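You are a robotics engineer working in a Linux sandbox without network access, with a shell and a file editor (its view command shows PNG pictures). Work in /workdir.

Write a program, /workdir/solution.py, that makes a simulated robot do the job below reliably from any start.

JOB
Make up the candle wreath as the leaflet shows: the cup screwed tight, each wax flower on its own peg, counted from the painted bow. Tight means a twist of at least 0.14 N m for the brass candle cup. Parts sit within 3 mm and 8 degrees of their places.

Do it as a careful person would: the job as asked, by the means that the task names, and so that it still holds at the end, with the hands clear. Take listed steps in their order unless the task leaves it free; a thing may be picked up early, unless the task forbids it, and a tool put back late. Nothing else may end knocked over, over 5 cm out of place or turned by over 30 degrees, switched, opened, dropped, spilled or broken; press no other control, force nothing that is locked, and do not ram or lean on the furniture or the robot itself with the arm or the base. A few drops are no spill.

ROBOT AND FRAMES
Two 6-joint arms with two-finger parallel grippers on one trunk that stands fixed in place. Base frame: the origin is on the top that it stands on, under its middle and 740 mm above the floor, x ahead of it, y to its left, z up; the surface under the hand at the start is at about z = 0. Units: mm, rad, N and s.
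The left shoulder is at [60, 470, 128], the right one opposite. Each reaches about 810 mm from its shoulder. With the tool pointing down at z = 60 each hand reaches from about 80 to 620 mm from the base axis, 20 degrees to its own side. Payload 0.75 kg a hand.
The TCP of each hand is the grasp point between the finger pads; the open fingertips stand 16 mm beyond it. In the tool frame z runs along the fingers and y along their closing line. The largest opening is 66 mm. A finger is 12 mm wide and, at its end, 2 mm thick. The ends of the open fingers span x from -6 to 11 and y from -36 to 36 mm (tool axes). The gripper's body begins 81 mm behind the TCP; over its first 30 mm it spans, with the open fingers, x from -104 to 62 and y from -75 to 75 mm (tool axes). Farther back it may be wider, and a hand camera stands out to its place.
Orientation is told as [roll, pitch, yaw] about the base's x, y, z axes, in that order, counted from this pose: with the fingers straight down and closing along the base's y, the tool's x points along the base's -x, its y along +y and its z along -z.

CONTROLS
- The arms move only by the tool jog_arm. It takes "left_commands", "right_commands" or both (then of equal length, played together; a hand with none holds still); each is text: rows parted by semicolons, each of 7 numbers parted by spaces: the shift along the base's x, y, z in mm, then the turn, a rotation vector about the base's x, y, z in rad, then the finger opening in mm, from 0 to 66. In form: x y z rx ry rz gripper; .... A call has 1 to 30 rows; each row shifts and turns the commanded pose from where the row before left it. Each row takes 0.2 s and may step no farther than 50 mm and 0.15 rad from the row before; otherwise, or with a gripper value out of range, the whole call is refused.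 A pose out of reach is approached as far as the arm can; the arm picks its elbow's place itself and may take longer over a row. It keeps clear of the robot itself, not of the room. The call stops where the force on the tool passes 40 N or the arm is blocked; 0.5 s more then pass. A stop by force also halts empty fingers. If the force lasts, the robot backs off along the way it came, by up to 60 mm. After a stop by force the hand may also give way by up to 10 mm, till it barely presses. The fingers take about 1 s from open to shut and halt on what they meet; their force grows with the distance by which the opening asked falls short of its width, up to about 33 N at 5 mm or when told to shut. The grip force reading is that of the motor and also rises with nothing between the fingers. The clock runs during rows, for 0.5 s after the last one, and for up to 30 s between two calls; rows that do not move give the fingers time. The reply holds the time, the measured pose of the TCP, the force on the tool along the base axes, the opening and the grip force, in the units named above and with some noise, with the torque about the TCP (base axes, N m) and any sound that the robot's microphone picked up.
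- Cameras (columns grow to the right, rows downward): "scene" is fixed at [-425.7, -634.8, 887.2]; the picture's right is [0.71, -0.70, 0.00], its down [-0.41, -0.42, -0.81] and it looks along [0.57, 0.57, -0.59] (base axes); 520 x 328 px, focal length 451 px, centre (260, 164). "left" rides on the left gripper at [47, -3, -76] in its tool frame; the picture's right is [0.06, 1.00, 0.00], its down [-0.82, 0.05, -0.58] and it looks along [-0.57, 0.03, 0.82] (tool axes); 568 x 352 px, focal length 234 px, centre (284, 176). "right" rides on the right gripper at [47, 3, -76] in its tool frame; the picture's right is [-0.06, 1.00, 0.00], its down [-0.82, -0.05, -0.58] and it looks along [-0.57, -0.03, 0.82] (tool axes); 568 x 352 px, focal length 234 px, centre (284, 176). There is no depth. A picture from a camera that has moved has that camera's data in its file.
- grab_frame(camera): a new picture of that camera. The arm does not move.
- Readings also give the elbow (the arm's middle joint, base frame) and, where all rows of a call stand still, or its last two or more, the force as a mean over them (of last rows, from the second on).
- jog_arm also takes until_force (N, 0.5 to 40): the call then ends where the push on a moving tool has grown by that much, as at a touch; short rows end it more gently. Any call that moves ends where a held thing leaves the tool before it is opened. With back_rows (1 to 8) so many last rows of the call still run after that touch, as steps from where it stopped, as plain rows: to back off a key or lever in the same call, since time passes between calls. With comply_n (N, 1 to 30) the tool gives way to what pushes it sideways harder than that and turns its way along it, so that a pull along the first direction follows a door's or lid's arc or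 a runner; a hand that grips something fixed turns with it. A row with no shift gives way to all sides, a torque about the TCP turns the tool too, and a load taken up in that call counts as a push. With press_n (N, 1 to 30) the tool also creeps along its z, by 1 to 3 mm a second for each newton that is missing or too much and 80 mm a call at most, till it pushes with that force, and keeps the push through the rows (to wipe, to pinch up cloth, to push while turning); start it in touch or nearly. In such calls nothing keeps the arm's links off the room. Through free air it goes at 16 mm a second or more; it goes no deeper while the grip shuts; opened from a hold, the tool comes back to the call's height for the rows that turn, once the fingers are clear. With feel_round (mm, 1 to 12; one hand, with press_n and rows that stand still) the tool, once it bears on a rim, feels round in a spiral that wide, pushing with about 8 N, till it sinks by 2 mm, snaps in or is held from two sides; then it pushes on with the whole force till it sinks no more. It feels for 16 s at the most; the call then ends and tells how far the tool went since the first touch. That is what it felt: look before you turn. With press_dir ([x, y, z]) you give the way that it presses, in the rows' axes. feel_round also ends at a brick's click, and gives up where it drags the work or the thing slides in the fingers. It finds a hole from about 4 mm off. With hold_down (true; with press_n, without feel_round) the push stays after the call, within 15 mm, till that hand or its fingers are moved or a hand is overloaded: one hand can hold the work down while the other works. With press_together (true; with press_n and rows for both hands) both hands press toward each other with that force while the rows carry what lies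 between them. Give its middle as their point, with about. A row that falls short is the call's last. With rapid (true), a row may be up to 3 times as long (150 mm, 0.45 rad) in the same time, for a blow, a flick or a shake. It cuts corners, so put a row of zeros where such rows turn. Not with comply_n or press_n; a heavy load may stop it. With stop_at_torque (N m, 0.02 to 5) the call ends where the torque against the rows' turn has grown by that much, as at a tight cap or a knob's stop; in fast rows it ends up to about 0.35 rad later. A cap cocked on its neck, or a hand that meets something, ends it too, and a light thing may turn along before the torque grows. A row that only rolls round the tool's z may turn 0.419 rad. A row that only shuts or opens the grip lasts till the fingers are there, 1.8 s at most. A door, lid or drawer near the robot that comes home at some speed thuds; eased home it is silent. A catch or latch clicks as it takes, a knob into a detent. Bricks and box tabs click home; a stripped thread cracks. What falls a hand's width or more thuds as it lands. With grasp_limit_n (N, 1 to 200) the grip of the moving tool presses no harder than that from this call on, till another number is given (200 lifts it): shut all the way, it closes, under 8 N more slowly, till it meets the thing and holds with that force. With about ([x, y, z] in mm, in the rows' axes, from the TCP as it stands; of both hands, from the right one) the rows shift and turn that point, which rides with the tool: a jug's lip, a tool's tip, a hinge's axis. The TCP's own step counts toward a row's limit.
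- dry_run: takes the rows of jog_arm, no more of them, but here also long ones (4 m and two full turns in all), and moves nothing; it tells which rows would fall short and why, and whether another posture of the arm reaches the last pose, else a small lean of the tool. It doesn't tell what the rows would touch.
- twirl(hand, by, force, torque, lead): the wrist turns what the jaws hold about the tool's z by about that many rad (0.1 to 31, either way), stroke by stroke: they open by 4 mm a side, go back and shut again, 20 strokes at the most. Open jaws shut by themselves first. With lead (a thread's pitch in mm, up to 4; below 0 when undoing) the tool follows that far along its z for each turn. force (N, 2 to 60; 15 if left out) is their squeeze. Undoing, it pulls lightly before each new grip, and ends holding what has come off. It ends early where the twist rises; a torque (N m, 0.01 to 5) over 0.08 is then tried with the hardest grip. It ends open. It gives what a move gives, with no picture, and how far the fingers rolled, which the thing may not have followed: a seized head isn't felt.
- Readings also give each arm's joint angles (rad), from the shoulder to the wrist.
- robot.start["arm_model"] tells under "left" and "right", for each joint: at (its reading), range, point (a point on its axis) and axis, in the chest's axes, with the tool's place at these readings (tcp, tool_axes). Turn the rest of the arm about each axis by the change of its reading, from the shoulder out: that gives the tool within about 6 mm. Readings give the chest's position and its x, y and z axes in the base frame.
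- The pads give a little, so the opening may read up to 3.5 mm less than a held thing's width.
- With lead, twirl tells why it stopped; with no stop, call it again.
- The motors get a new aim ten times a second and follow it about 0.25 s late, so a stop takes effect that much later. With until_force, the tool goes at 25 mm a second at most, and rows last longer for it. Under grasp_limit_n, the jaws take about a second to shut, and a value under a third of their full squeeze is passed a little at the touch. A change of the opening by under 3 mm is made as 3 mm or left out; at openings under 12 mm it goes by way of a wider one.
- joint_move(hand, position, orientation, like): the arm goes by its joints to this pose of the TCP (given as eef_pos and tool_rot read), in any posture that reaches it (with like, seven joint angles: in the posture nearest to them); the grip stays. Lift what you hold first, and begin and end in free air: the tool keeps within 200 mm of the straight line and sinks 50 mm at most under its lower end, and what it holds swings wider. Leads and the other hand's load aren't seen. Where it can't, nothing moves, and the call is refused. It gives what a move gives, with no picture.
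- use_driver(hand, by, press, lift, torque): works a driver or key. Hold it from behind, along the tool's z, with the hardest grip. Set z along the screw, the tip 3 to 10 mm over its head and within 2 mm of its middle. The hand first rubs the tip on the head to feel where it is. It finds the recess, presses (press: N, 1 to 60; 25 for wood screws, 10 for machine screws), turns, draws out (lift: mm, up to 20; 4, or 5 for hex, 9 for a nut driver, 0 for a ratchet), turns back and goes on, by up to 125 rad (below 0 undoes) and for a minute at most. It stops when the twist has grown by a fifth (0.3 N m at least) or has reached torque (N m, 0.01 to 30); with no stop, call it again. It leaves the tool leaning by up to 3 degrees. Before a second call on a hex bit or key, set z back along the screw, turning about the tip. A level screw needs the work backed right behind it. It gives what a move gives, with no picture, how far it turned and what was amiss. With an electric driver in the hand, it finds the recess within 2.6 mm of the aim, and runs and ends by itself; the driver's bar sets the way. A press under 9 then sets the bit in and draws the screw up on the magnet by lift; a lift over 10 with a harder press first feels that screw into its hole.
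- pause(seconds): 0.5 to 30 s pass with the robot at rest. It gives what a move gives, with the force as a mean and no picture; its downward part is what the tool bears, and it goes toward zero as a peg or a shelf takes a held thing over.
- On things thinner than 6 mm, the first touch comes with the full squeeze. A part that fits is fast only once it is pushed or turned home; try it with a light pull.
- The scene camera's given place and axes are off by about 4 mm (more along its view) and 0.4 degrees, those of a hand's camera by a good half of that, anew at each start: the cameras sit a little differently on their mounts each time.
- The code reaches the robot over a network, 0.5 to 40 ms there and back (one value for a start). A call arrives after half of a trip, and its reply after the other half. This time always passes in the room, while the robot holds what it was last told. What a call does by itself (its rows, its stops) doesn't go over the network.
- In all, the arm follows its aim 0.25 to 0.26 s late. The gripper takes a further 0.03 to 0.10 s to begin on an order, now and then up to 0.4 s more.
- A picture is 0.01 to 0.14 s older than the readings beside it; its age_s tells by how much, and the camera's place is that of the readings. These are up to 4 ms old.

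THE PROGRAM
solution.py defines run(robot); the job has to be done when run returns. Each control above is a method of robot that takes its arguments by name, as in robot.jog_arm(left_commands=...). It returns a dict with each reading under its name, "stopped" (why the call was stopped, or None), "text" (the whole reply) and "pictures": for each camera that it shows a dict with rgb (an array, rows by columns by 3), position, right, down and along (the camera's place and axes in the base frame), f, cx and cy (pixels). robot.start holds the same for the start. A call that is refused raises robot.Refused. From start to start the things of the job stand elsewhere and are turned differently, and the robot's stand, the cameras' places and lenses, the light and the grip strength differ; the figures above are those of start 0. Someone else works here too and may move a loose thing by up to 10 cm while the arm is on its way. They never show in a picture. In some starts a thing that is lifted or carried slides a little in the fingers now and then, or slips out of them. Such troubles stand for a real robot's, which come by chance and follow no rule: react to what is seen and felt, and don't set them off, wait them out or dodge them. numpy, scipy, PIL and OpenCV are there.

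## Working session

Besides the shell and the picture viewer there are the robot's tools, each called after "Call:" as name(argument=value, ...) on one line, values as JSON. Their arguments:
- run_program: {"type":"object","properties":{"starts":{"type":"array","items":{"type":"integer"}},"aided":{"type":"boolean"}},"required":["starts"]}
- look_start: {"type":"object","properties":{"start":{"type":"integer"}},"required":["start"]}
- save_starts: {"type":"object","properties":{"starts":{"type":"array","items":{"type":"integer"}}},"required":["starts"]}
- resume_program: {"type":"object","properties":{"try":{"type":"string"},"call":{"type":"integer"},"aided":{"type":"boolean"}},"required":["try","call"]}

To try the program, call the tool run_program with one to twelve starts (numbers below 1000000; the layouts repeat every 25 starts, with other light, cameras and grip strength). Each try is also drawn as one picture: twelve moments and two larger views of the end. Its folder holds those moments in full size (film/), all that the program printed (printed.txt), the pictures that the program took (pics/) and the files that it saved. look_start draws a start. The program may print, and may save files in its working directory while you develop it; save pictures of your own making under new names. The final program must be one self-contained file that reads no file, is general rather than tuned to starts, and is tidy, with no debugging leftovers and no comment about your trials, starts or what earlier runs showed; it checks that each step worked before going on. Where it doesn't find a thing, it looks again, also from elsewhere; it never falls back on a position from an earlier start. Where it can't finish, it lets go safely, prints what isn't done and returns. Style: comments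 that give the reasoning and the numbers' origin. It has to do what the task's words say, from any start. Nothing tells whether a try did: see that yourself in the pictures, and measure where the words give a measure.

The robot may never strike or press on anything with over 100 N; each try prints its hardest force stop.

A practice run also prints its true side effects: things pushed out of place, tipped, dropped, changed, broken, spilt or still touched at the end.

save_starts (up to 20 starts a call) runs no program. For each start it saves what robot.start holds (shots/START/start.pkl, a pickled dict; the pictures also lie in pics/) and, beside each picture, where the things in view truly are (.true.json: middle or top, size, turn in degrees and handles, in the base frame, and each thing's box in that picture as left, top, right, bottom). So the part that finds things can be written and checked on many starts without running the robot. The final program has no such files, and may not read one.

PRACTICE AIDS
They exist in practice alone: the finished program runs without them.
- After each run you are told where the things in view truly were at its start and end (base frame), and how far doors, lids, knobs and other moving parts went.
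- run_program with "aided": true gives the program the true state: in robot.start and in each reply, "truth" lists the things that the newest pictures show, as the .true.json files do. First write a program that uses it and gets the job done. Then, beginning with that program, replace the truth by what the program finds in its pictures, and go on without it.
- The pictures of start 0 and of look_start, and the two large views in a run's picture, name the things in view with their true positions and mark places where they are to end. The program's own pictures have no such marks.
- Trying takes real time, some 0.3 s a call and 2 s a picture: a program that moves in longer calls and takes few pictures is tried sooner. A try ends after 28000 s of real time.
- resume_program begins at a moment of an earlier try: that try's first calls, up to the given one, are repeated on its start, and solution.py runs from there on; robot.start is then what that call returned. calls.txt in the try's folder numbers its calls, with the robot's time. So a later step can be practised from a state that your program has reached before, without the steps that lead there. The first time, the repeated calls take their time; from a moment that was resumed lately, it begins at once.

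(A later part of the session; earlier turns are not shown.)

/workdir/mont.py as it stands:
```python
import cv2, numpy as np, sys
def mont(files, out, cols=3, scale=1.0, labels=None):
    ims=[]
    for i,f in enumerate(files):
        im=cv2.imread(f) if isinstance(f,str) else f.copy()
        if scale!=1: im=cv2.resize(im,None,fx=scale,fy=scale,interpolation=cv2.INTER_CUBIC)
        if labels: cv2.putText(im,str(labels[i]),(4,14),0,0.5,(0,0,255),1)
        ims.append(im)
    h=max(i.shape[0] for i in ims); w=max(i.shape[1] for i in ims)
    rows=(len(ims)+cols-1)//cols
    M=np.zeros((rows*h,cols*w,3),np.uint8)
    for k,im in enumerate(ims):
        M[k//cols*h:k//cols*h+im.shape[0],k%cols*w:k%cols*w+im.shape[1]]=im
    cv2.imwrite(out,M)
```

```bash
cd /workdir; ls runs/003_start0 runs/003_start0/pics; cut -c1-400 runs/003_start0/printed.txt | head -70; cat runs/003_start0/calls.txt | cut -c1-200 | head -8
```

```text
runs/003_start0:
calls.txt
film
film.png
pics
printed.txt
solution.py

runs/003_start0/pics:
000_left.json
000_left.png
000_right.json
000_right.png
000_scene.json
000_scene.png
003_scene.json
003_scene.png
005_left.json
005_left.png
007_left.json
007_left.png
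009_left.json
009_left.png
012_left.json
012_left.png
015_right.json
015_right.png
019_right.json
019_right.png
022_left.json
022_left.png
025_left.json
025_left.png
027_left.json
027_left.png
029_left.json
029_left.png
right [ 300. -300.  250.] [0, 0, 0] -> [303.0, -297.7, 255.0] [0.005, -0.007, -0.002] None [] 1.9
t: 1.9
left_eef_pos: [414.1, 302.8, 216.3]
left_tool_rot: [0.007, 0.012, -0.004]
left_force: [-0.5, 0.8, -0.3]
left_wrist_torque: [-0.07, -0.02, 0.01]
left_width: 65.9
left_grasp_force: 0.0
left_joint angles: [0.442, 0.119, 0.0, 1.461, 0.0, 1.578, 0.436]
left_elbow: [146.0, 429.0, 419.1]
right_eef_pos: [303.0, -297.7, 255.0]
right_tool_rot: [0.005, -0.007, -0.002]
right_force: [5.8, 4.6, 2.7]
right_wrist_torque: [0.09, -0.24, -0.03]
right_width: 65.9
right_grasp_force: 0.0
right_joint angles: [0.616, -0.206, 0.0, 1.707, 0.002, 1.632, 0.616]
right_elbow: [57.0, -472.1, 434.1]
right joints allow a turn about the tool's z of: [2.443, -3.665]
chest position: [0.2, 0.0, 127.9]
chest axes: [[1.0, 0.0, 0.0], [0.0, 1.0, 0.0], [0.0, 0.0, 1.0]]
dict_keys(['stopped', 'text', 't', 'left_eef_pos', 'left_tool_rot', 'left_force', 'left_wrist_torque', 'left_width', 'left_grasp_force', 'left_joint angles', 'left_elbow', 'right_eef_pos', 'right_tool_rot', 'right_force', 'right_wrist_torque', 'right_width', 'right_grasp_force', 'right_joint angles', 'right_elbow', "right joints allow a turn about the tool's z of", 'chest position', 'chest axes', 
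left [300. 300. 250.] [0, 0, 0] -> [303.3, 298.9, 251.6] [0.0, -0.005, 0.0] None [] 3.1
taken
dict_keys(['stopped', 'text', 'taken', 'truth', 'pictures'])
left [440. 190. 170.] [0, -0.55, 0] -> [436.9, 193.5, 168.6] [0.009, -0.546, -0.006] None [] 4.7
left [480. 190. 270.] [0, -0.55, 0] -> [478.9, 191.4, 267.7] [0.005, -0.553, -0.003] None [] 5.8
left [440.  53. 170.] [0, -0.55, 0] -> [436.8, 54.8, 168.2] [0.01, -0.548, -0.012] None [] 7.3
left [480.  53. 270.] [0, -0.55, 0] -> [477.8, 53.3, 262.6] [0.014, -0.55, -0.01] None [] 8.5
left [300. 300. 250.] [0, 0, 0] -> [301.3, 297.2, 248.3] [0.0, -0.009, 0.004] None [] 10.7
right [440. -80. 170.] [0, -0.55, 0] -> [437.0, -85.2, 171.7] [-0.005, -0.543, 0.009] None [] 12.8
left [300. 300. 250.] [0, 0, 0] -> [299.9, 297.9, 247.5] [0.0, -0.005, 0.002] None [] 13.6
right [480. -80. 270.] [0, -0.55, 0] -> [478.2, -81.1, 270.1] [-0.002, -0.553, 0.01] None [] 14.7
right [ 300. -300.  250.] [0, 0, 0] -> [302.5, -298.8, 254.3] [0.005, -0.007, -0.004] None [] 16.8
left [254. 106. 200.] [0, 0, 0] -> [249.2, 111.0, 198.0] [0.007, -0.006, -0.002] None [] 18.5
left [294. 106. 120.] [0, 0, 0] -> [290.2, 106.2, 122.2] [-0.002, -0.01, 0.002] None [] 19.6
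left [319. 106.  70.] [0, 0, 0] -> [315.4, 107.4, 71.5] [-0.002, -0.01, 0.003] None [] 20.6
left [330. 106. 150.] [0, 0.5, 0] -> [326.8, 109.2, 146.6] [0.007, 0.483, 0.004] None [] 22.2
{'stopped': None, 'text': 'every row is in reach', 'every row is in reach': '', 'truth': [{'name': 'wreath board', 'centre': [354.0, 106.0, 15.0], 'size': [208.0, 208.0, 29.0], 'yaw': -179.0, 'tilt': 0, 'foot_top_z': [0.0, 29.0]}, {'name': 'wreath rose', 'centre': [205.0, 11.0, 20.0], 'size': [39.0, 38.0, 40.0], 'yaw': -162.0, 'tilt': 0, 'foot_top_z': [0.0, 40.0]}, {'name': 'wreath succulent', 'ce
1 1.9 s jog_arm
2 3.1 s jog_arm
3 3.1 s grab_frame
4 4.7 s jog_arm
5 4.7 s grab_frame
6 5.8 s jog_arm
7 5.8 s grab_frame
8 7.3 s jog_arm
```

```bash
cd /workdir; python3 -c "
from mont import *
P='runs/003_start0/pics/'
mont([cv2.imread(P+f+'.png')[::-1,::-1].copy() for f in ['005_left','007_left','009_left','012_left','015_right','019_right']],'v/a.png',2,1.6)
mont([cv2.imread(P+f+'.png')[::-1,::-1].copy() for f in ['022_left','025_left','027_left','029_left']],'v/b.png',2,1.6)
"
```

```text
(no output)
```

View /workdir/v/a.png

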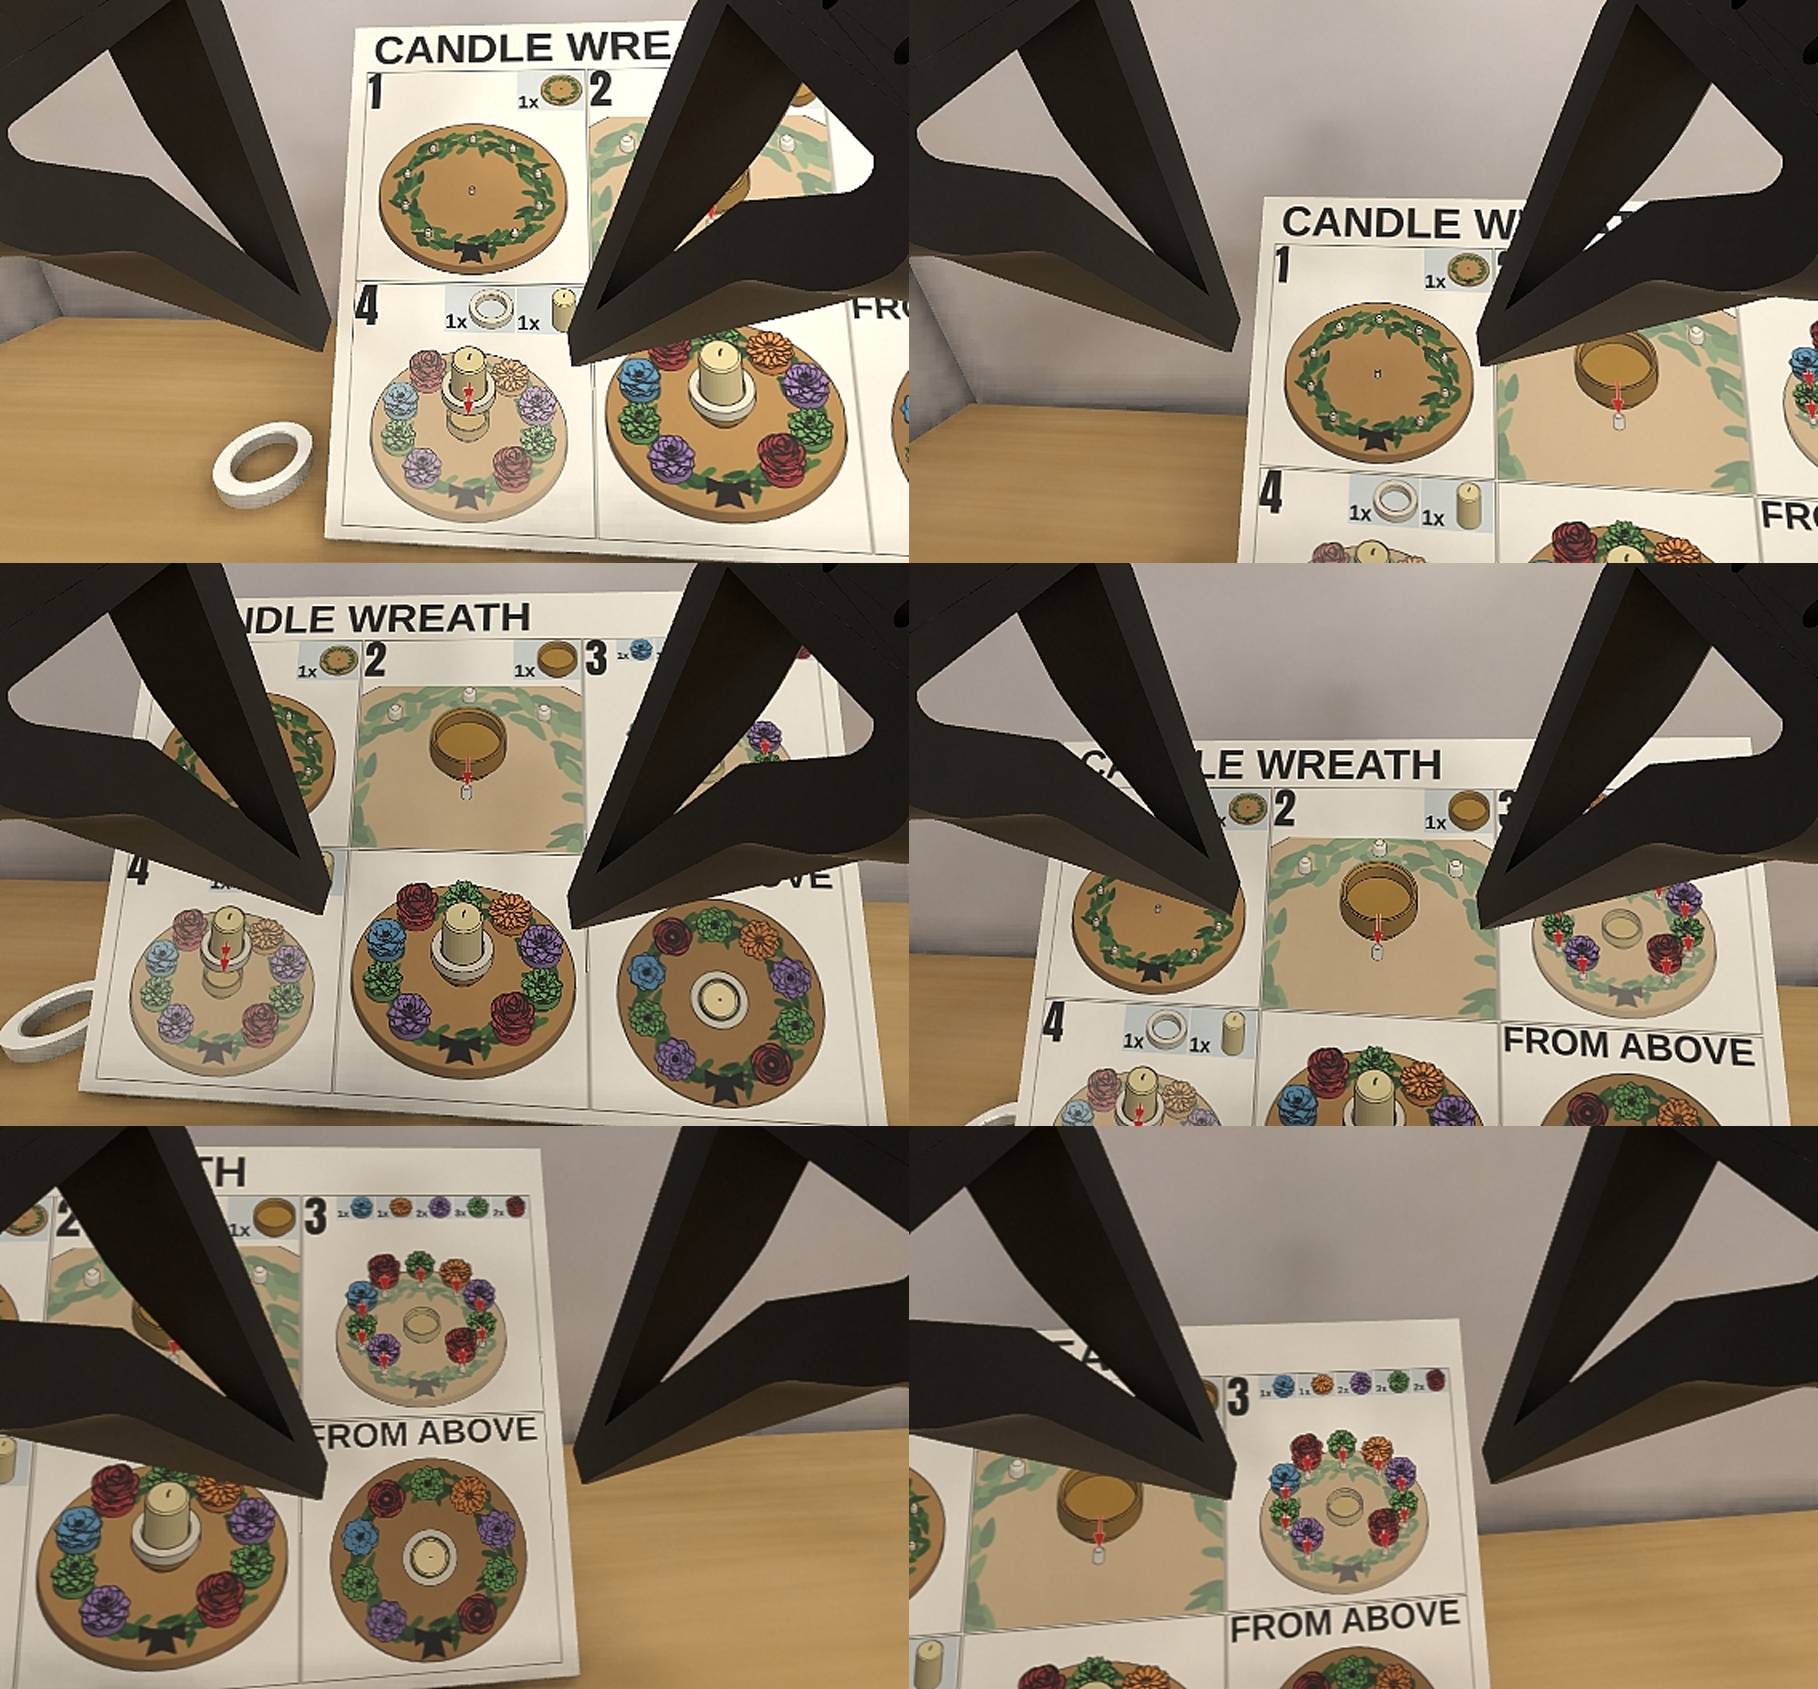

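View /workdir/v/b.png

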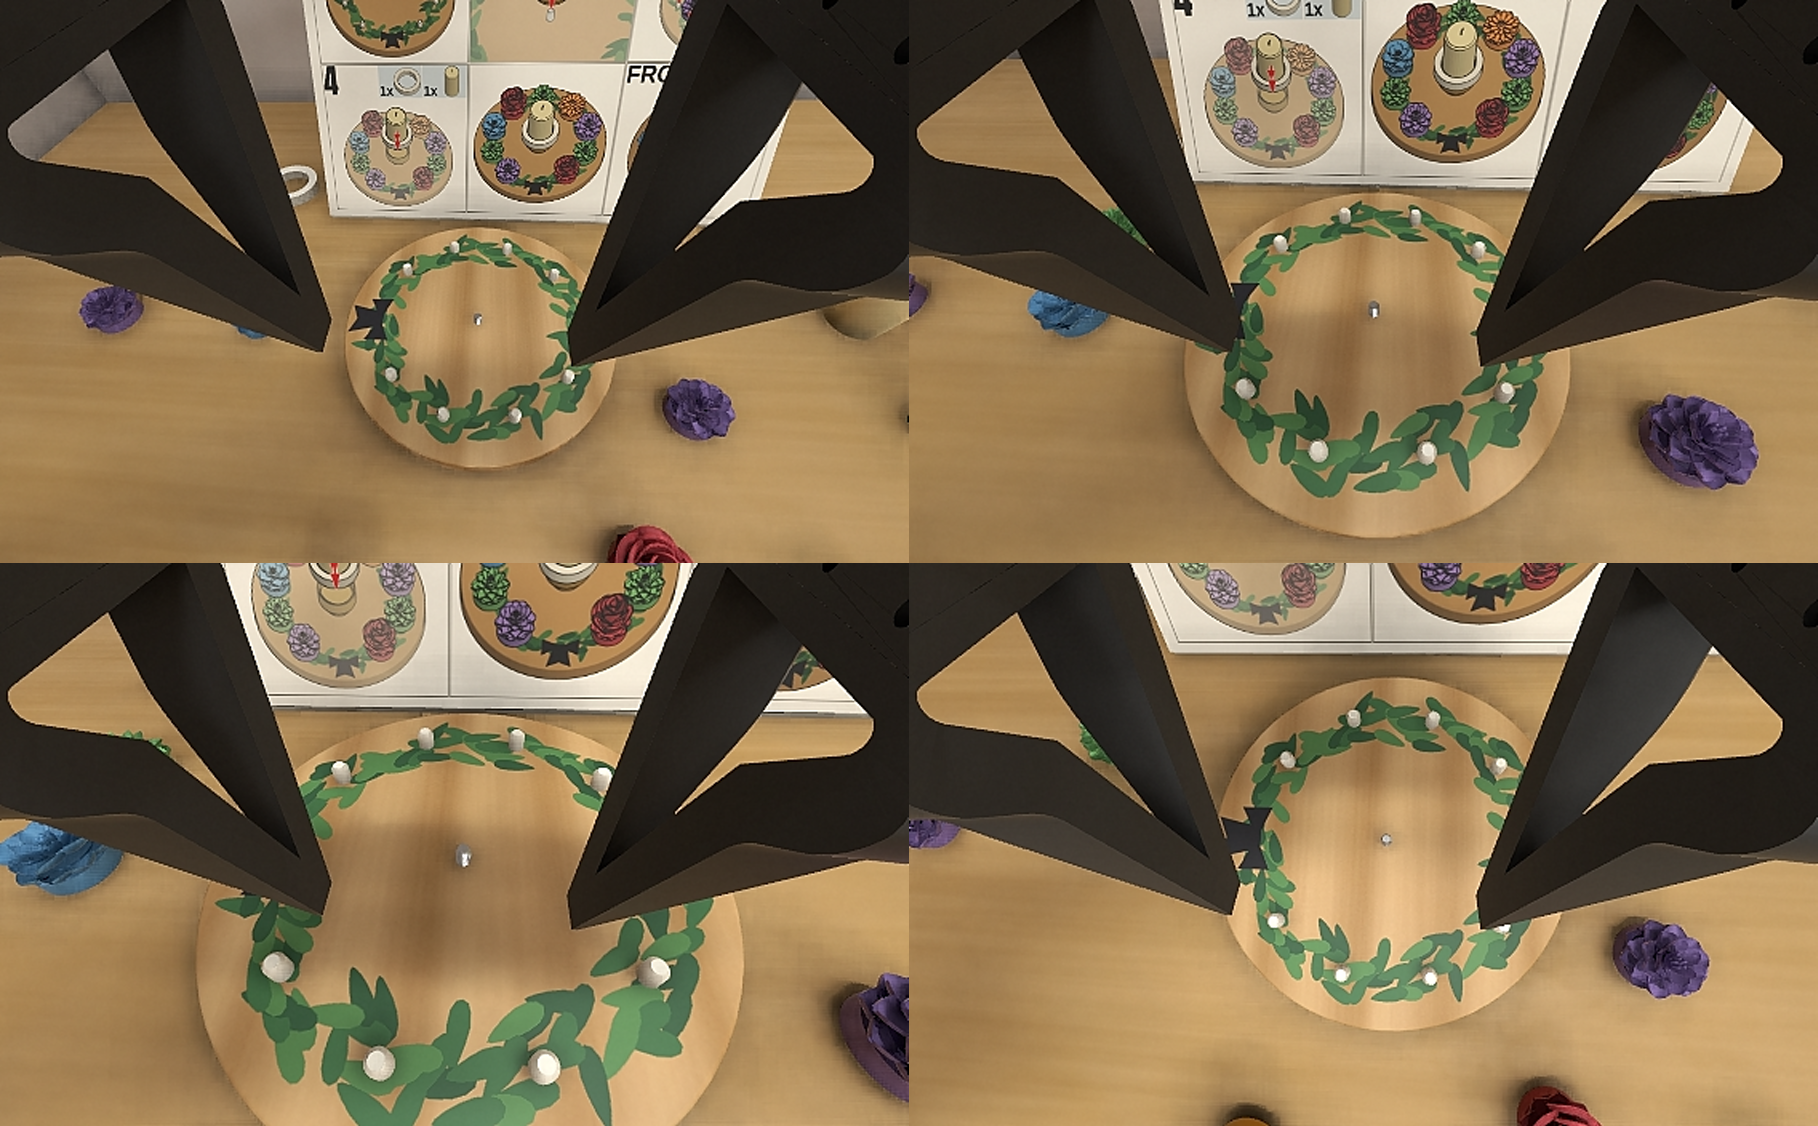

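```bash
cd /workdir; cat > leafchk.py <<'E'
import pickle, json, numpy as np, cv2
from mont import mont
def proj(p,X):
    d=X-p['position']; z=d@p['along']
    return np.stack([p['cx']+p['f']*(d@p['right'])/z,p['cy']+p['f']*(d@p['down'])/z],-1)
ims=[];lab=[]
for i in range(25):
    s=pickle.load(open(f'shots/{i}/start.pkl','rb'))
    T=[t for c in ['scene','left','right'] for t in json.load(open(f'shots/{i}/pics/000_{c}.true.json'))['things'] if 'leaflet' in t['name']]
    if not T: continue
    t=T[0]; a=np.radians(t['yaw']); ex=np.array([np.cos(a),np.sin(a),0]); ey=np.array([-np.sin(a),np.cos(a),0])
    c=np.array(t['centre']); o=c-ey*193/2; o[2]=0
    up=ey*np.sin(np.radians(30))+np.array([0,0,np.cos(np.radians(30))])
    u,v=np.meshgrid(np.arange(-60,230,1.0),np.arange(170,-10,-1.0))
    X=o+u[...,None]*ex+v[...,None]*up
    p=s['pictures']['scene']; q=proj(p,X).astype(np.float32)
    ims.append(cv2.remap(p['rgb'][...,::-1].copy(),q[...,0],q[...,1],cv2.INTER_CUBIC));lab.append(i)
mont(ims,'v/a.png',5,1.2,lab)
E
python3 leafchk.py
```

```text
(no output)
```

View /workdir/v/a.png

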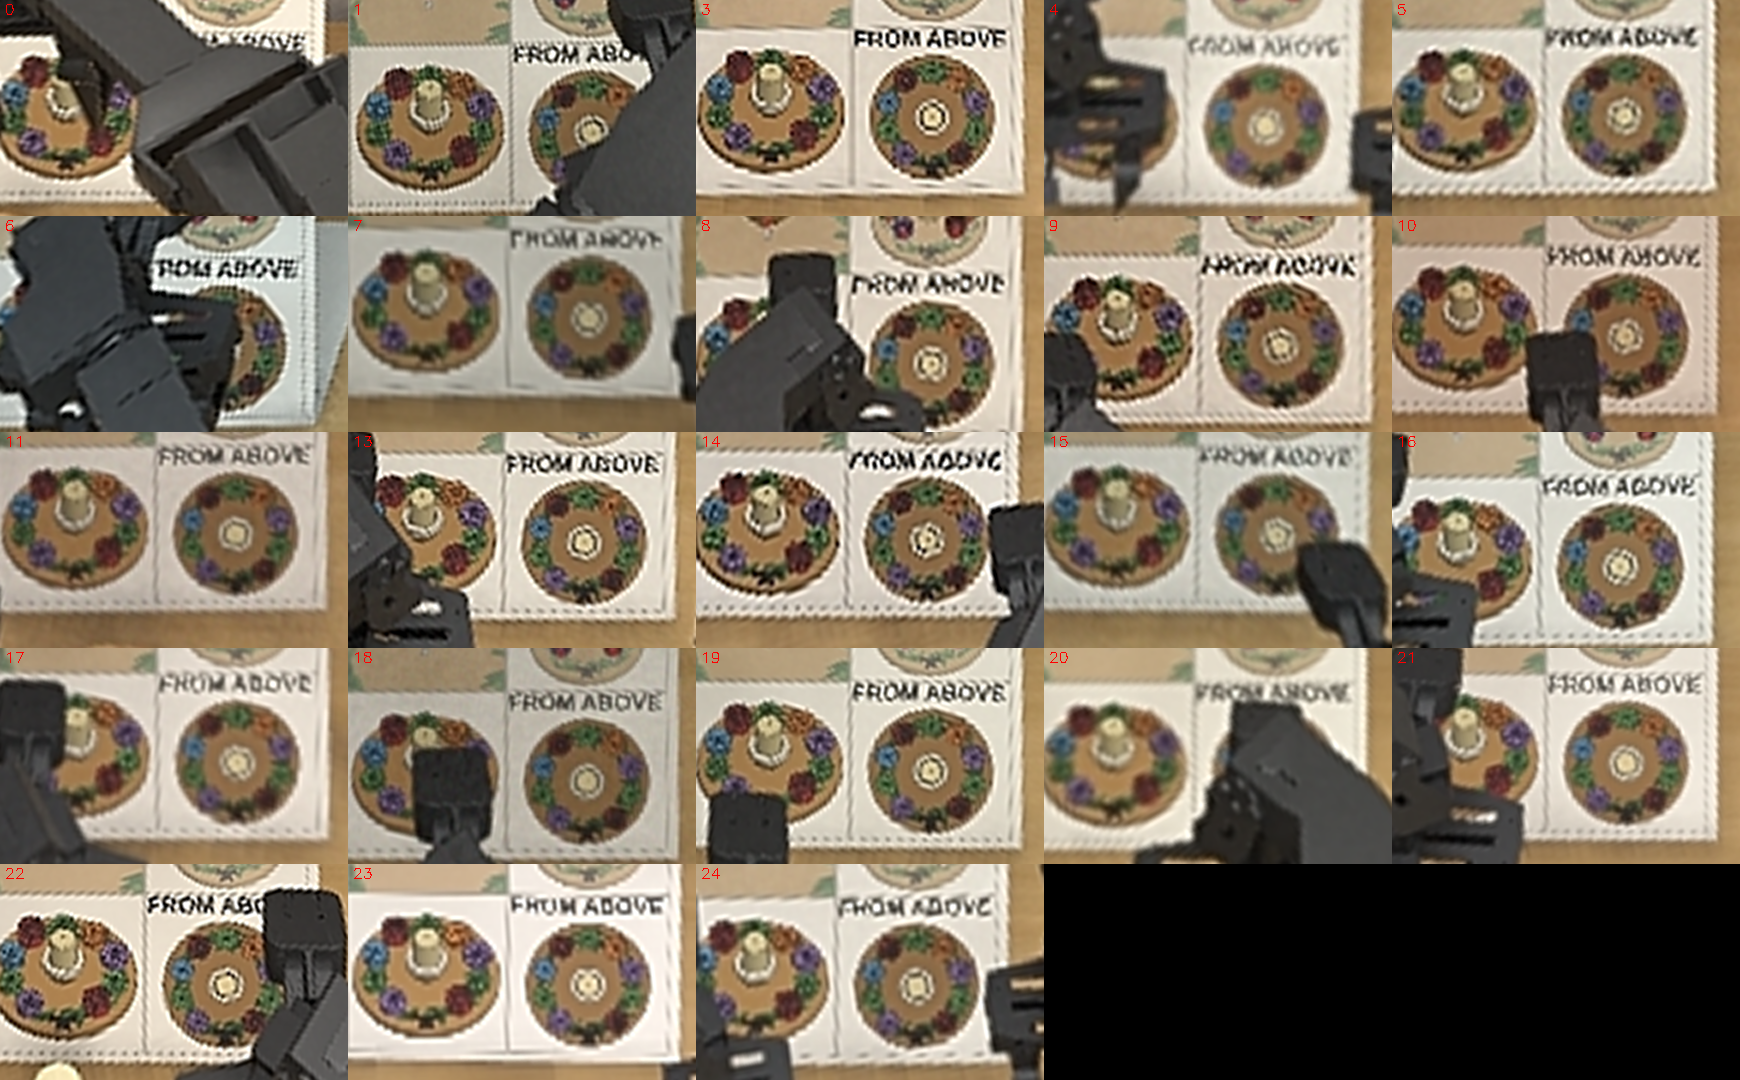

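```bash
cd /workdir; cat > base.py <<'E'
import numpy as np, cv2, pickle
from scipy.spatial.transform import Rotation as Rot
R0=np.diag([-1.,1,-1])
def rmat(rpy): return Rot.from_euler('xyz',rpy).as_matrix()@R0
class X:
    def __init__(s,robot):
        s.robot=robot; s.r=robot.start; s.log=[]
        s.cmd={h:[np.array(robot.start[h+'_eef_pos']),rmat(robot.start[h+'_tool_rot'])] for h in('left','right')}
        s.g={h:66 for h in s.cmd}; s.truth=robot.start.get('truth')
    def move(s,h,p,rpy,g=None,step=40,**kw):
        if g is not None: s.g[h]=g
        p=np.array(p,float);R=rmat(rpy) if np.ndim(rpy)==1 else rpy
        d=p-s.cmd[h][0]; w=Rot.from_matrix(R@s.cmd[h][1].T).as_rotvec()
        n=int(max(np.ceil(np.linalg.norm(d)/step),np.ceil(np.linalg.norm(w)/.12),1))
        row=' '.join(f'{v:.4f}' for v in [*(d/n),*(w/n),s.g[h]])
        r=s.robot.jog_arm(**{h+'_commands':';'.join([row]*n)},**kw)
        s.cmd[h]=[p,R]; s.r=r
        print(h,p,np.round(Rot.from_matrix(R@R0).as_euler('xyz'),3),'->',r[h+'_eef_pos'],r[h+'_tool_rot'],'F',r[h+'_force'],'w',r[h+'_width'],r['stopped'], r['t'])
        return r
    def pic(s,h,tag=''):
        r=s.robot.grab_frame(camera=h); p=r['pictures'][h]
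        s.log.append(dict(tag=tag,hand=h,pic=p,read={k:v for k,v in s.r.items() if k not in('pictures','truth','text')},truth=r.get('truth')))
        pickle.dump(s.log,open('log.pkl','wb'))
        return p
E
cat base.py > solution.py; cat >> solution.py <<'E'
def run(robot):
    x=X(robot)
    x.move('right',[300,-300,250],[0,0,0])
    x.move('left',[300,300,250],[0,0,0])
    # side views
    x.move('left',[200,291,120],[0,-.7,0]); 
    x.move('left',[290,291,45],[0,-.7,0]); x.pic('left','blossom side')
    x.move('left',[290,421,45],[0,-.7,0]); x.pic('left','peony side')
    x.move('left',[290,421,150],[0,0,0]);
    x.move('left',[358,421,60],[0,0,0]);x.pic('left','peony top')
    x.move('left',[358,291,60],[0,0,0]);x.pic('left','blossom top')
    x.move('left',[418,292,60],[0,0,0]);x.pic('left','succ top')
    x.move('left',[480,320,60],[0,0,0]);x.pic('left','ring')
    x.move('left',[532,320,45],[0,0,0]);x.pic('left','ring')
    x.move('left',[300,300,150],[0,0,0]);
    x.move('left',[174,176,60],[0,0,0]);x.pic('left','cup')
    x.move('left',[134,176,50],[0,-.4,0]);x.pic('left','cup')
    x.move('left',[134,176,120],[0,0,0])
    for p,rpy in [([300,106,140],[0,0,0]),([330,106,140],[0,.3,0]),([354,60,140],[0,0,1.2]),([354,150,140],[0,0,-1.2]),([354,106,90],[0,0,0]),([280,106,90],[0,0,0]),([354,40,90],[0,0,0]),([354,170,90],[0,0,0]),([330,106,60],[0,0,0]),([300,106,55],[0,-.5,0])]:
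        x.move('left',p,rpy);x.pic('left','board')
    x.move('left',[300,106,150],[0,0,0]);x.move('left',[300,330,250],[0,0,0])
    x.move('right',[300,106,180],[0,0,0])
    for p,rpy in [([300,106,140],[0,0,0]),([330,106,140],[0,.3,0]),([354,60,140],[0,0,1.2]),([354,150,140],[0,0,-1.2]),([354,106,90],[0,0,0]),([280,106,90],[0,0,0]),([354,40,90],[0,0,0]),([354,170,90],[0,0,0])]:
        x.move('right',p,rpy);x.pic('right','board')
    x.move('right',[205,11,150],[0,0,0]);
    x.move('right',[205,11,70],[0,0,0]);x.pic('right','rose')
    x.move('right',[150,11,50],[0,-.6,0]);x.pic('right','rose')
    x.move('right',[200,-100,150],[0,0,0])
    x.move('right',[379,-194,150],[0,0,0]);x.move('right',[379,-194,110],[0,0,0]);x.pic('right','candle')
    x.move('right',[300,-194,110],[0,0,0]);x.pic('right','candle')
    x.move('right',[300,-194,150],[0,0,0],g=36);x.pic('right','fingers')
    x.move('right',[300,-194,150],[0,0,0],g=0);x.pic('right','fingers')
E
```

```text
(no output)
```

Call:
run_program(starts=[0], aided=true)

```text
start 0: the program ran to its end; ended at 70 s after 78 calls; force stops 0; side effects: none; picture: runs/004_start0/film.png
truly, at the start (base frame, mm): wreath board middle [354.0, 106.0, 15.0], turned -179.0 degrees; wreath rose middle [205.0, 11.0, 20.0], turned -162.0 degrees; wreath succulent middle [291.0, -203.0, 15.0], turned 44.0 degrees; wreath peony middle [296.0, -44.0, 16.0], turned 154.0 degrees; wreath daisy middle [210.0, 518.0, 10.0], turned -37.0 degrees; wreath succulent middle [418.0, 292.0, 15.0], turned 100.0 degrees; wreath rose middle [332.0, -272.0, 20.0], turned -70.0 degrees; wreath blossom middle [358.0, 291.0, 12.0], turned 71.0 degrees; wreath succulent middle [188.0, -96.0, 15.0], turned -13.0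 degrees; wreath peony middle [358.0, 421.0, 16.0], turned 23.0 degrees; pillar candle middle [379.0, -194.0, 39.0], turned 146.0 degrees; china drip ring middle [532.0, 320.0, 6.0], turned -78.0 degrees; brass candle cup middle [174.0, 176.0, 13.0], turned -23.0 degrees; candle wreath leaflet middle [579.0, 53.0, 133.0], turned -91.0 degrees
truly, at the end (base frame, mm): wreath board middle [387.0, 149.0, 15.0], turned -173.0 degrees; wreath rose middle [205.0, 11.0, 20.0], turned -162.0 degrees; wreath succulent middle [291.0, -203.0, 15.0], turned 44.0 degrees; wreath peony middle [296.0, -44.0, 16.0], turned 154.0 degrees; wreath daisy middle [210.0, 518.0, 10.0], turned -37.0 degrees; wreath succulent middle [418.0, 292.0, 15.0], turned 100.0 degrees; wreath rose middle [332.0, -272.0, 20.0], turned -70.0 degrees; wreath blossom middle [358.0, 291.0, 12.0], turned 71.0 degrees; wreath succulent middle [188.0, -96.0, 15.0], turned -13.0 degrees; wreath peony middle [358.0, 421.0, 16.0], turned 23.0 degrees; pillar candle middle [379.0, -194.0, 39.0], turned 146.0 degrees; china drip ring middle [532.0, 320.0, 6.0], turned -78.0 degrees; brass candle cup middle [174.0, 176.0, 13.0], turned -23.0 degrees; short upright middle [365.0, -487.0, 65.0], turned -90.0 degrees; tall upright middle [415.0, -487.0, 107.0], turned -90.0 degrees; short upright middle [365.0, -543.0, 65.0], turned -90.0 degrees
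] [ 0.  -0.5  0. ] -> [298.7, 107.4, 48.3] [0.028, -0.501, -0.01] F [3.4, -8.5, -2.3] w 65.9 None 38.7
left [300. 106. 150.] [0. 0. 0.] -> [299.5, 107.8, 150.2] [0.005, -0.017, 0.0] F [-4.0, 5.9, -1.4] w 65.9 None 40.2
left [300. 330. 250.] [0. 0. 0.] -> [303.4, 327.2, 250.6] [0.0, -0.009, 0.0] F [5.1, -2.7, 1.6] w 65.9 None 42.1
right [300. 106. 180.] [0. 0. 0.] -> [299.6, 17.8, 194.0] [-0.002, -0.002, 0.007] F [-2.9, -6.9, -2.4] w 65.9 None 44.6
right [300. 106. 140.] [0. 0. 0.] -> [300.2, 19.0, 146.6] [-0.013, 0.003, 0.005] F [9.0, 17.4, 2.7] w 65.9 None 45.4
right [330. 106. 140.] [0.  0.3 0. ] -> [313.9, 16.0, 154.7] [-0.002, 0.138, -0.005] F [-4.4, -8.0, -1.6] w 65.9 None 46.4
right [354.  60. 140.] [0.  0.  1.2] -> [336.9, -28.4, 145.0] [0.025, -0.129, 1.195] F [8.3, 12.4, 2.1] w 65.9 None 49.1
right [354. 150. 140.] [ 0.   0.  -1.2] -> [336.7, 25.9, 153.9] [0.002, -0.166, -0.339] F [-3.1, -7.0, -1.3] w 65.9 None 52.4
right [354. 106.  90.] [0. 0. 0.] -> [334.9, -18.3, 93.4] [0.01, -0.129, 0.853] F [7.2, 12.7, -0.2] w 65.9 None 55.0
right [280. 106.  90.] [0. 0. 0.] -> [260.3, -17.0, 96.6] [0.014, -0.133, 0.862] F [3.7, 10.8, 0.9] w 65.9 None 55.9
right [354.  40.  90.] [0. 0. 0.] -> [336.5, -84.7, 96.4] [0.016, -0.133, 0.852] F [6.8, 8.9, -0.3] w 65.9 None 57.0
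right [354. 170.  90.] [0. 0. 0.] -> [333.5, 44.6, 103.4] [0.019, -0.148, 0.858] F [-5.7, -12.3, -2.6] w 65.9 None 58.3
right [205.  11. 150.] [0. 0. 0.] -> [188.4, -110.4, 163.9] [0.016, -0.148, 0.857] F [1.7, 8.5, 1.9] w 65.9 None 60.1
right [205.  11.  70.] [0. 0. 0.] -> [187.8, -112.9, 93.6] [0.021, -0.162, 0.854] F [0.5, 0.6, 2.2] w 65.9 None 61.0
right [150.  11.  50.] [ 0.  -0.6  0. ] -> [131.1, -112.6, 70.8] [-0.478, -0.525, 1.028] F [-0.8, 1.2, 2.4] w 65.9 None 62.5
right [ 200. -100.  150.] [0. 0. 0.] -> [181.3, -225.8, 163.9] [0.005, -0.15, 0.861] F [1.0, -0.2, -4.8] w 65.9 None 64.0
right [ 379. -194.  150.] [0. 0. 0.] -> [356.8, -320.0, 167.0] [0.024, -0.155, 0.853] F [-6.2, -1.6, -3.3] w 65.9 None 65.8
right [ 379. -194.  110.] [0. 0. 0.] -> [360.3, -318.1, 133.4] [0.023, -0.164, 0.857] F [1.5, 0.2, 3.7] w 65.9 None 66.5
right [ 300. -194.  110.] [0. 0. 0.] -> [283.4, -317.8, 129.1] [0.029, -0.155, 0.857] F [4.9, 2.4, 1.0] w 65.9 None 67.4
right [ 300. -194.  150.] [0. 0. 0.] -> [280.5, -318.8, 164.2] [0.03, -0.145, 0.855] F [0.7, 0.4, -4.5] w 36.0 None 68.6
right [ 300. -194.  150.] [0. 0. 0.] -> [280.6, -318.6, 164.5] [0.028, -0.145, 0.853] F [1.0, 0.0, -4.8] w 0.0 None 69.8
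```

```bash
cd /workdir; head -30 runs/004_start0/printed.txt | cut -c1-170; python3 -c "
from mont import *
import pickle
L=pickle.load(open('runs/004_start0/log.pkl','rb'))
for i,l in enumerate(L): print(i,l['tag'],l['read']['t'],[(t['centre'],t['yaw']) for t in l['truth'] if 'board' in t['name']])
mont([l['pic']['rgb'][::-1,::-1,::-1].copy() for l in L[:9]],'v/a.png',3,1.15,[l['tag'] for l in L[:9]])
mont([l['pic']['rgb'][::-1,::-1,::-1].copy() for l in L[9:19]+L[-2:]],'v/b.png',3,1.0,list(range(9,21)))
"
```

```text
right [ 300. -300.  250.] [0. 0. 0.] -> [303.2, -298.1, 254.7] [0.009, -0.005, 0.002] F [5.8, 4.6, 2.7] w 65.9 None 1.9
left [300. 300. 250.] [0. 0. 0.] -> [303.0, 298.8, 251.1] [0.0, -0.004, 0.0] F [4.6, -3.6, 2.7] w 65.9 None 3.0
left [200. 291. 120.] [ 0.  -0.7  0. ] -> [198.9, 291.5, 125.4] [-0.009, -0.707, 0.006] F [0.7, -0.7, 2.5] w 65.9 None 4.8
left [290. 291.  45.] [ 0.  -0.7  0. ] -> [287.9, 293.3, 51.2] [0.0, -0.71, 0.0] F [-0.3, 0.4, 2.7] w 65.9 None 5.9
left [290. 421.  45.] [ 0.  -0.7  0. ] -> [289.5, 421.8, 51.0] [0.002, -0.71, -0.005] F [5.0, -1.7, -0.2] w 65.9 None 7.2
left [290. 421. 150.] [0. 0. 0.] -> [286.4, 421.8, 151.9] [-0.006, -0.01, -0.003] F [-3.8, 0.7, -2.2] w 65.9 None 9.0
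left [358. 421.  60.] [0. 0. 0.] -> [351.9, 421.0, 63.8] [-0.005, 0.002, -0.002] F [-5.7, 1.0, 0.3] w 65.9 None 10.2
left [358. 291.  60.] [0. 0. 0.] -> [353.7, 292.8, 62.4] [-0.002, -0.005, -0.005] F [-5.1, 2.8, -0.9] w 65.9 None 11.5
left [418. 292.  60.] [0. 0. 0.] -> [413.8, 293.3, 61.2] [-0.002, -0.004, -0.002] F [-4.9, 3.6, -0.3] w 65.9 None 12.4
left [480. 320.  60.] [0. 0. 0.] -> [475.6, 322.7, 60.1] [-0.002, -0.004, 0.0] F [-7.0, 2.6, 0.2] w 65.9 None 13.3
left [532. 320.  45.] [0. 0. 0.] -> [528.4, 321.8, 43.1] [-0.002, -0.002, -0.002] F [-8.5, 2.7, -1.2] w 65.9 None 14.2
left [300. 300. 150.] [0. 0. 0.] -> [300.9, 297.9, 150.4] [0.0, -0.004, -0.005] F [5.0, -3.3, 1.2] w 65.9 None 16.2
left [174. 176.  60.] [0. 0. 0.] -> [172.1, 179.6, 63.4] [0.007, -0.009, -0.005] F [-2.2, 4.7, 0.6] w 65.9 None 17.7
left [134. 176.  50.] [ 0.  -0.4  0. ] -> [133.2, 174.8, 55.3] [-0.009, -0.408, 0.003] F [0.5, -1.2, 2.3] w 65.9 None 19.0
left [134. 176. 120.] [0. 0. 0.] -> [134.1, 179.8, 115.8] [0.023, -0.018, -0.002] F [0.4, -1.4, -4.4] w 65.9 None 20.3
left [300. 106. 140.] [0. 0. 0.] -> [298.4, 107.8, 139.4] [0.005, -0.014, 0.003] F [-5.2, 7.6, -2.5] w 65.9 None 21.9
left [330. 106. 140.] [0.  0.3 0. ] -> [329.3, 108.4, 140.2] [0.007, 0.288, 0.007] F [-6.3, 6.2, -2.1] w 65.9 None 23.1
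left [354.  60. 140.] [0.  0.  1.2] -> [353.8, 61.3, 139.4] [0.01, -0.023, 1.193] F [-6.6, 9.4, -2.3] w 65.9 None 25.8
left [354. 150. 140.] [ 0.   0.  -1.2] -> [353.8, 149.7, 133.1] [-0.019, 0.014, -1.195] F [6.9, -7.5, 0.7] w 65.9 None 30.3
left [354. 106.  90.] [0. 0. 0.] -> [352.9, 109.7, 90.2] [0.009, -0.004, -0.005] F [-5.4, 7.5, -2.3] w 65.9 None 32.8
left [280. 106.  90.] [0. 0. 0.] -> [279.2, 105.4, 84.8] [0.023, 0.002, -0.006] F [4.7, -7.9, -0.3] w 65.9 None 33.7
left [354.  40.  90.] [0. 0. 0.] -> [351.6, 42.4, 88.2] [0.011, -0.005, 0.002] F [-5.2, 8.0, -0.5] w 65.9 None 34.9
left [354. 170.  90.] [0. 0. 0.] -> [353.6, 169.7, 84.3] [0.019, 0.005, 0.004] F [6.0, -7.7, -1.5] w 65.9 None 36.2
left [330. 106.  60.] [0. 0. 0.] -> [326.7, 109.3, 60.2] [0.012, -0.002, -0.005] F [-3.7, 5.6, -0.1] w 65.9 None 37.1
left [300. 106.  55.] [ 0.  -0.5  0. ] -> [298.7, 107.4, 48.3] [0.028, -0.501, -0.01] F [3.4, -8.5, -2.3] w 65.9 None 38.7
left [300. 106. 150.] [0. 0. 0.] -> [299.5, 107.8, 150.2] [0.005, -0.017, 0.0] F [-4.0, 5.9, -1.4] w 65.9 None 40.2
left [300. 330. 250.] [0. 0. 0.] -> [303.4, 327.2, 250.6] [0.0, -0.009, 0.0] F [5.1, -2.7, 1.6] w 65.9 None 42.1
right [300. 106. 180.] [0. 0. 0.] -> [299.6, 17.8, 194.0] [-0.002, -0.002, 0.007] F [-2.9, -6.9, -2.4] w 65.9 None 44.6
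right [300. 106. 140.] [0. 0. 0.] -> [300.2, 19.0, 146.6] [-0.013, 0.003, 0.005] F [9.0, 17.4, 2.7] w 65.9 None 45.4
right [330. 106. 140.] [0.  0.3 0. ] -> [313.9, 16.0, 154.7] [-0.002, 0.138, -0.005] F [-4.4, -8.0, -1.6] w 65.9 None 46.4
0 blossom side 5.9 [([354.0, 106.0, 15.0], -179.0)]
1 peony side 7.2 [([354.0, 106.0, 15.0], -179.0)]
2 peony top 10.2 [([354.0, 106.0, 15.0], -179.0)]
3 blossom top 11.5 [([354.0, 106.0, 15.0], -179.0)]
4 succ top 12.4 [([354.0, 106.0, 15.0], -179.0)]
5 ring 13.3 [([354.0, 106.0, 15.0], -179.0)]
6 ring 14.2 [([354.0, 106.0, 15.0], -179.0)]
7 cup 17.7 [([354.0, 106.0, 15.0], -179.0)]
8 cup 19.0 [([354.0, 106.0, 15.0], -179.0)]
9 board 21.9 [([354.0, 106.0, 15.0], -179.0)]
10 board 23.1 [([354.0, 106.0, 15.0], -179.0)]
11 board 25.8 [([354.0, 106.0, 15.0], -179.0)]
12 board 30.3 [([354.0, 106.0, 15.0], -179.0)]
13 board 32.8 [([354.0, 106.0, 15.0], -179.0)]
14 board 33.7 [([380.0, 141.0, 15.0], -175.0)]
15 board 34.9 [([387.0, 149.0, 15.0], -173.0)]
16 board 36.2 [([387.0, 149.0, 15.0], -173.0)]
17 board 37.1 [([387.0, 149.0, 15.0], -173.0)]
18 board 38.7 [([387.0, 149.0, 15.0], -173.0)]
19 board 45.4 [([387.0, 149.0, 15.0], -173.0)]
20 board 46.4 [([387.0, 149.0, 15.0], -173.0)]
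21 board 49.1 [([387.0, 149.0, 15.0], -173.0)]
22 board 52.4 [([387.0, 149.0, 15.0], -173.0)]
23 board 55.0 [([387.0, 149.0, 15.0], -173.0)]
24 board 55.9 [([387.0, 149.0, 15.0], -173.0)]
25 board 57.0 [([387.0, 149.0, 15.0], -173.0)]
26 board 58.3 [([387.0, 149.0, 15.0], -173.0)]
27 rose 61.0 [([387.0, 149.0, 15.0], -173.0)]
28 rose 62.5 [([387.0, 149.0, 15.0], -173.0)]
29 candle 66.5 [([387.0, 149.0, 15.0], -173.0)]
30 candle 67.4 [([387.0, 149.0, 15.0], -173.0)]
31 fingers 68.6 [([387.0, 149.0, 15.0], -173.0)]
32 fingers 69.8 [([387.0, 149.0, 15.0], -173.0)]
```

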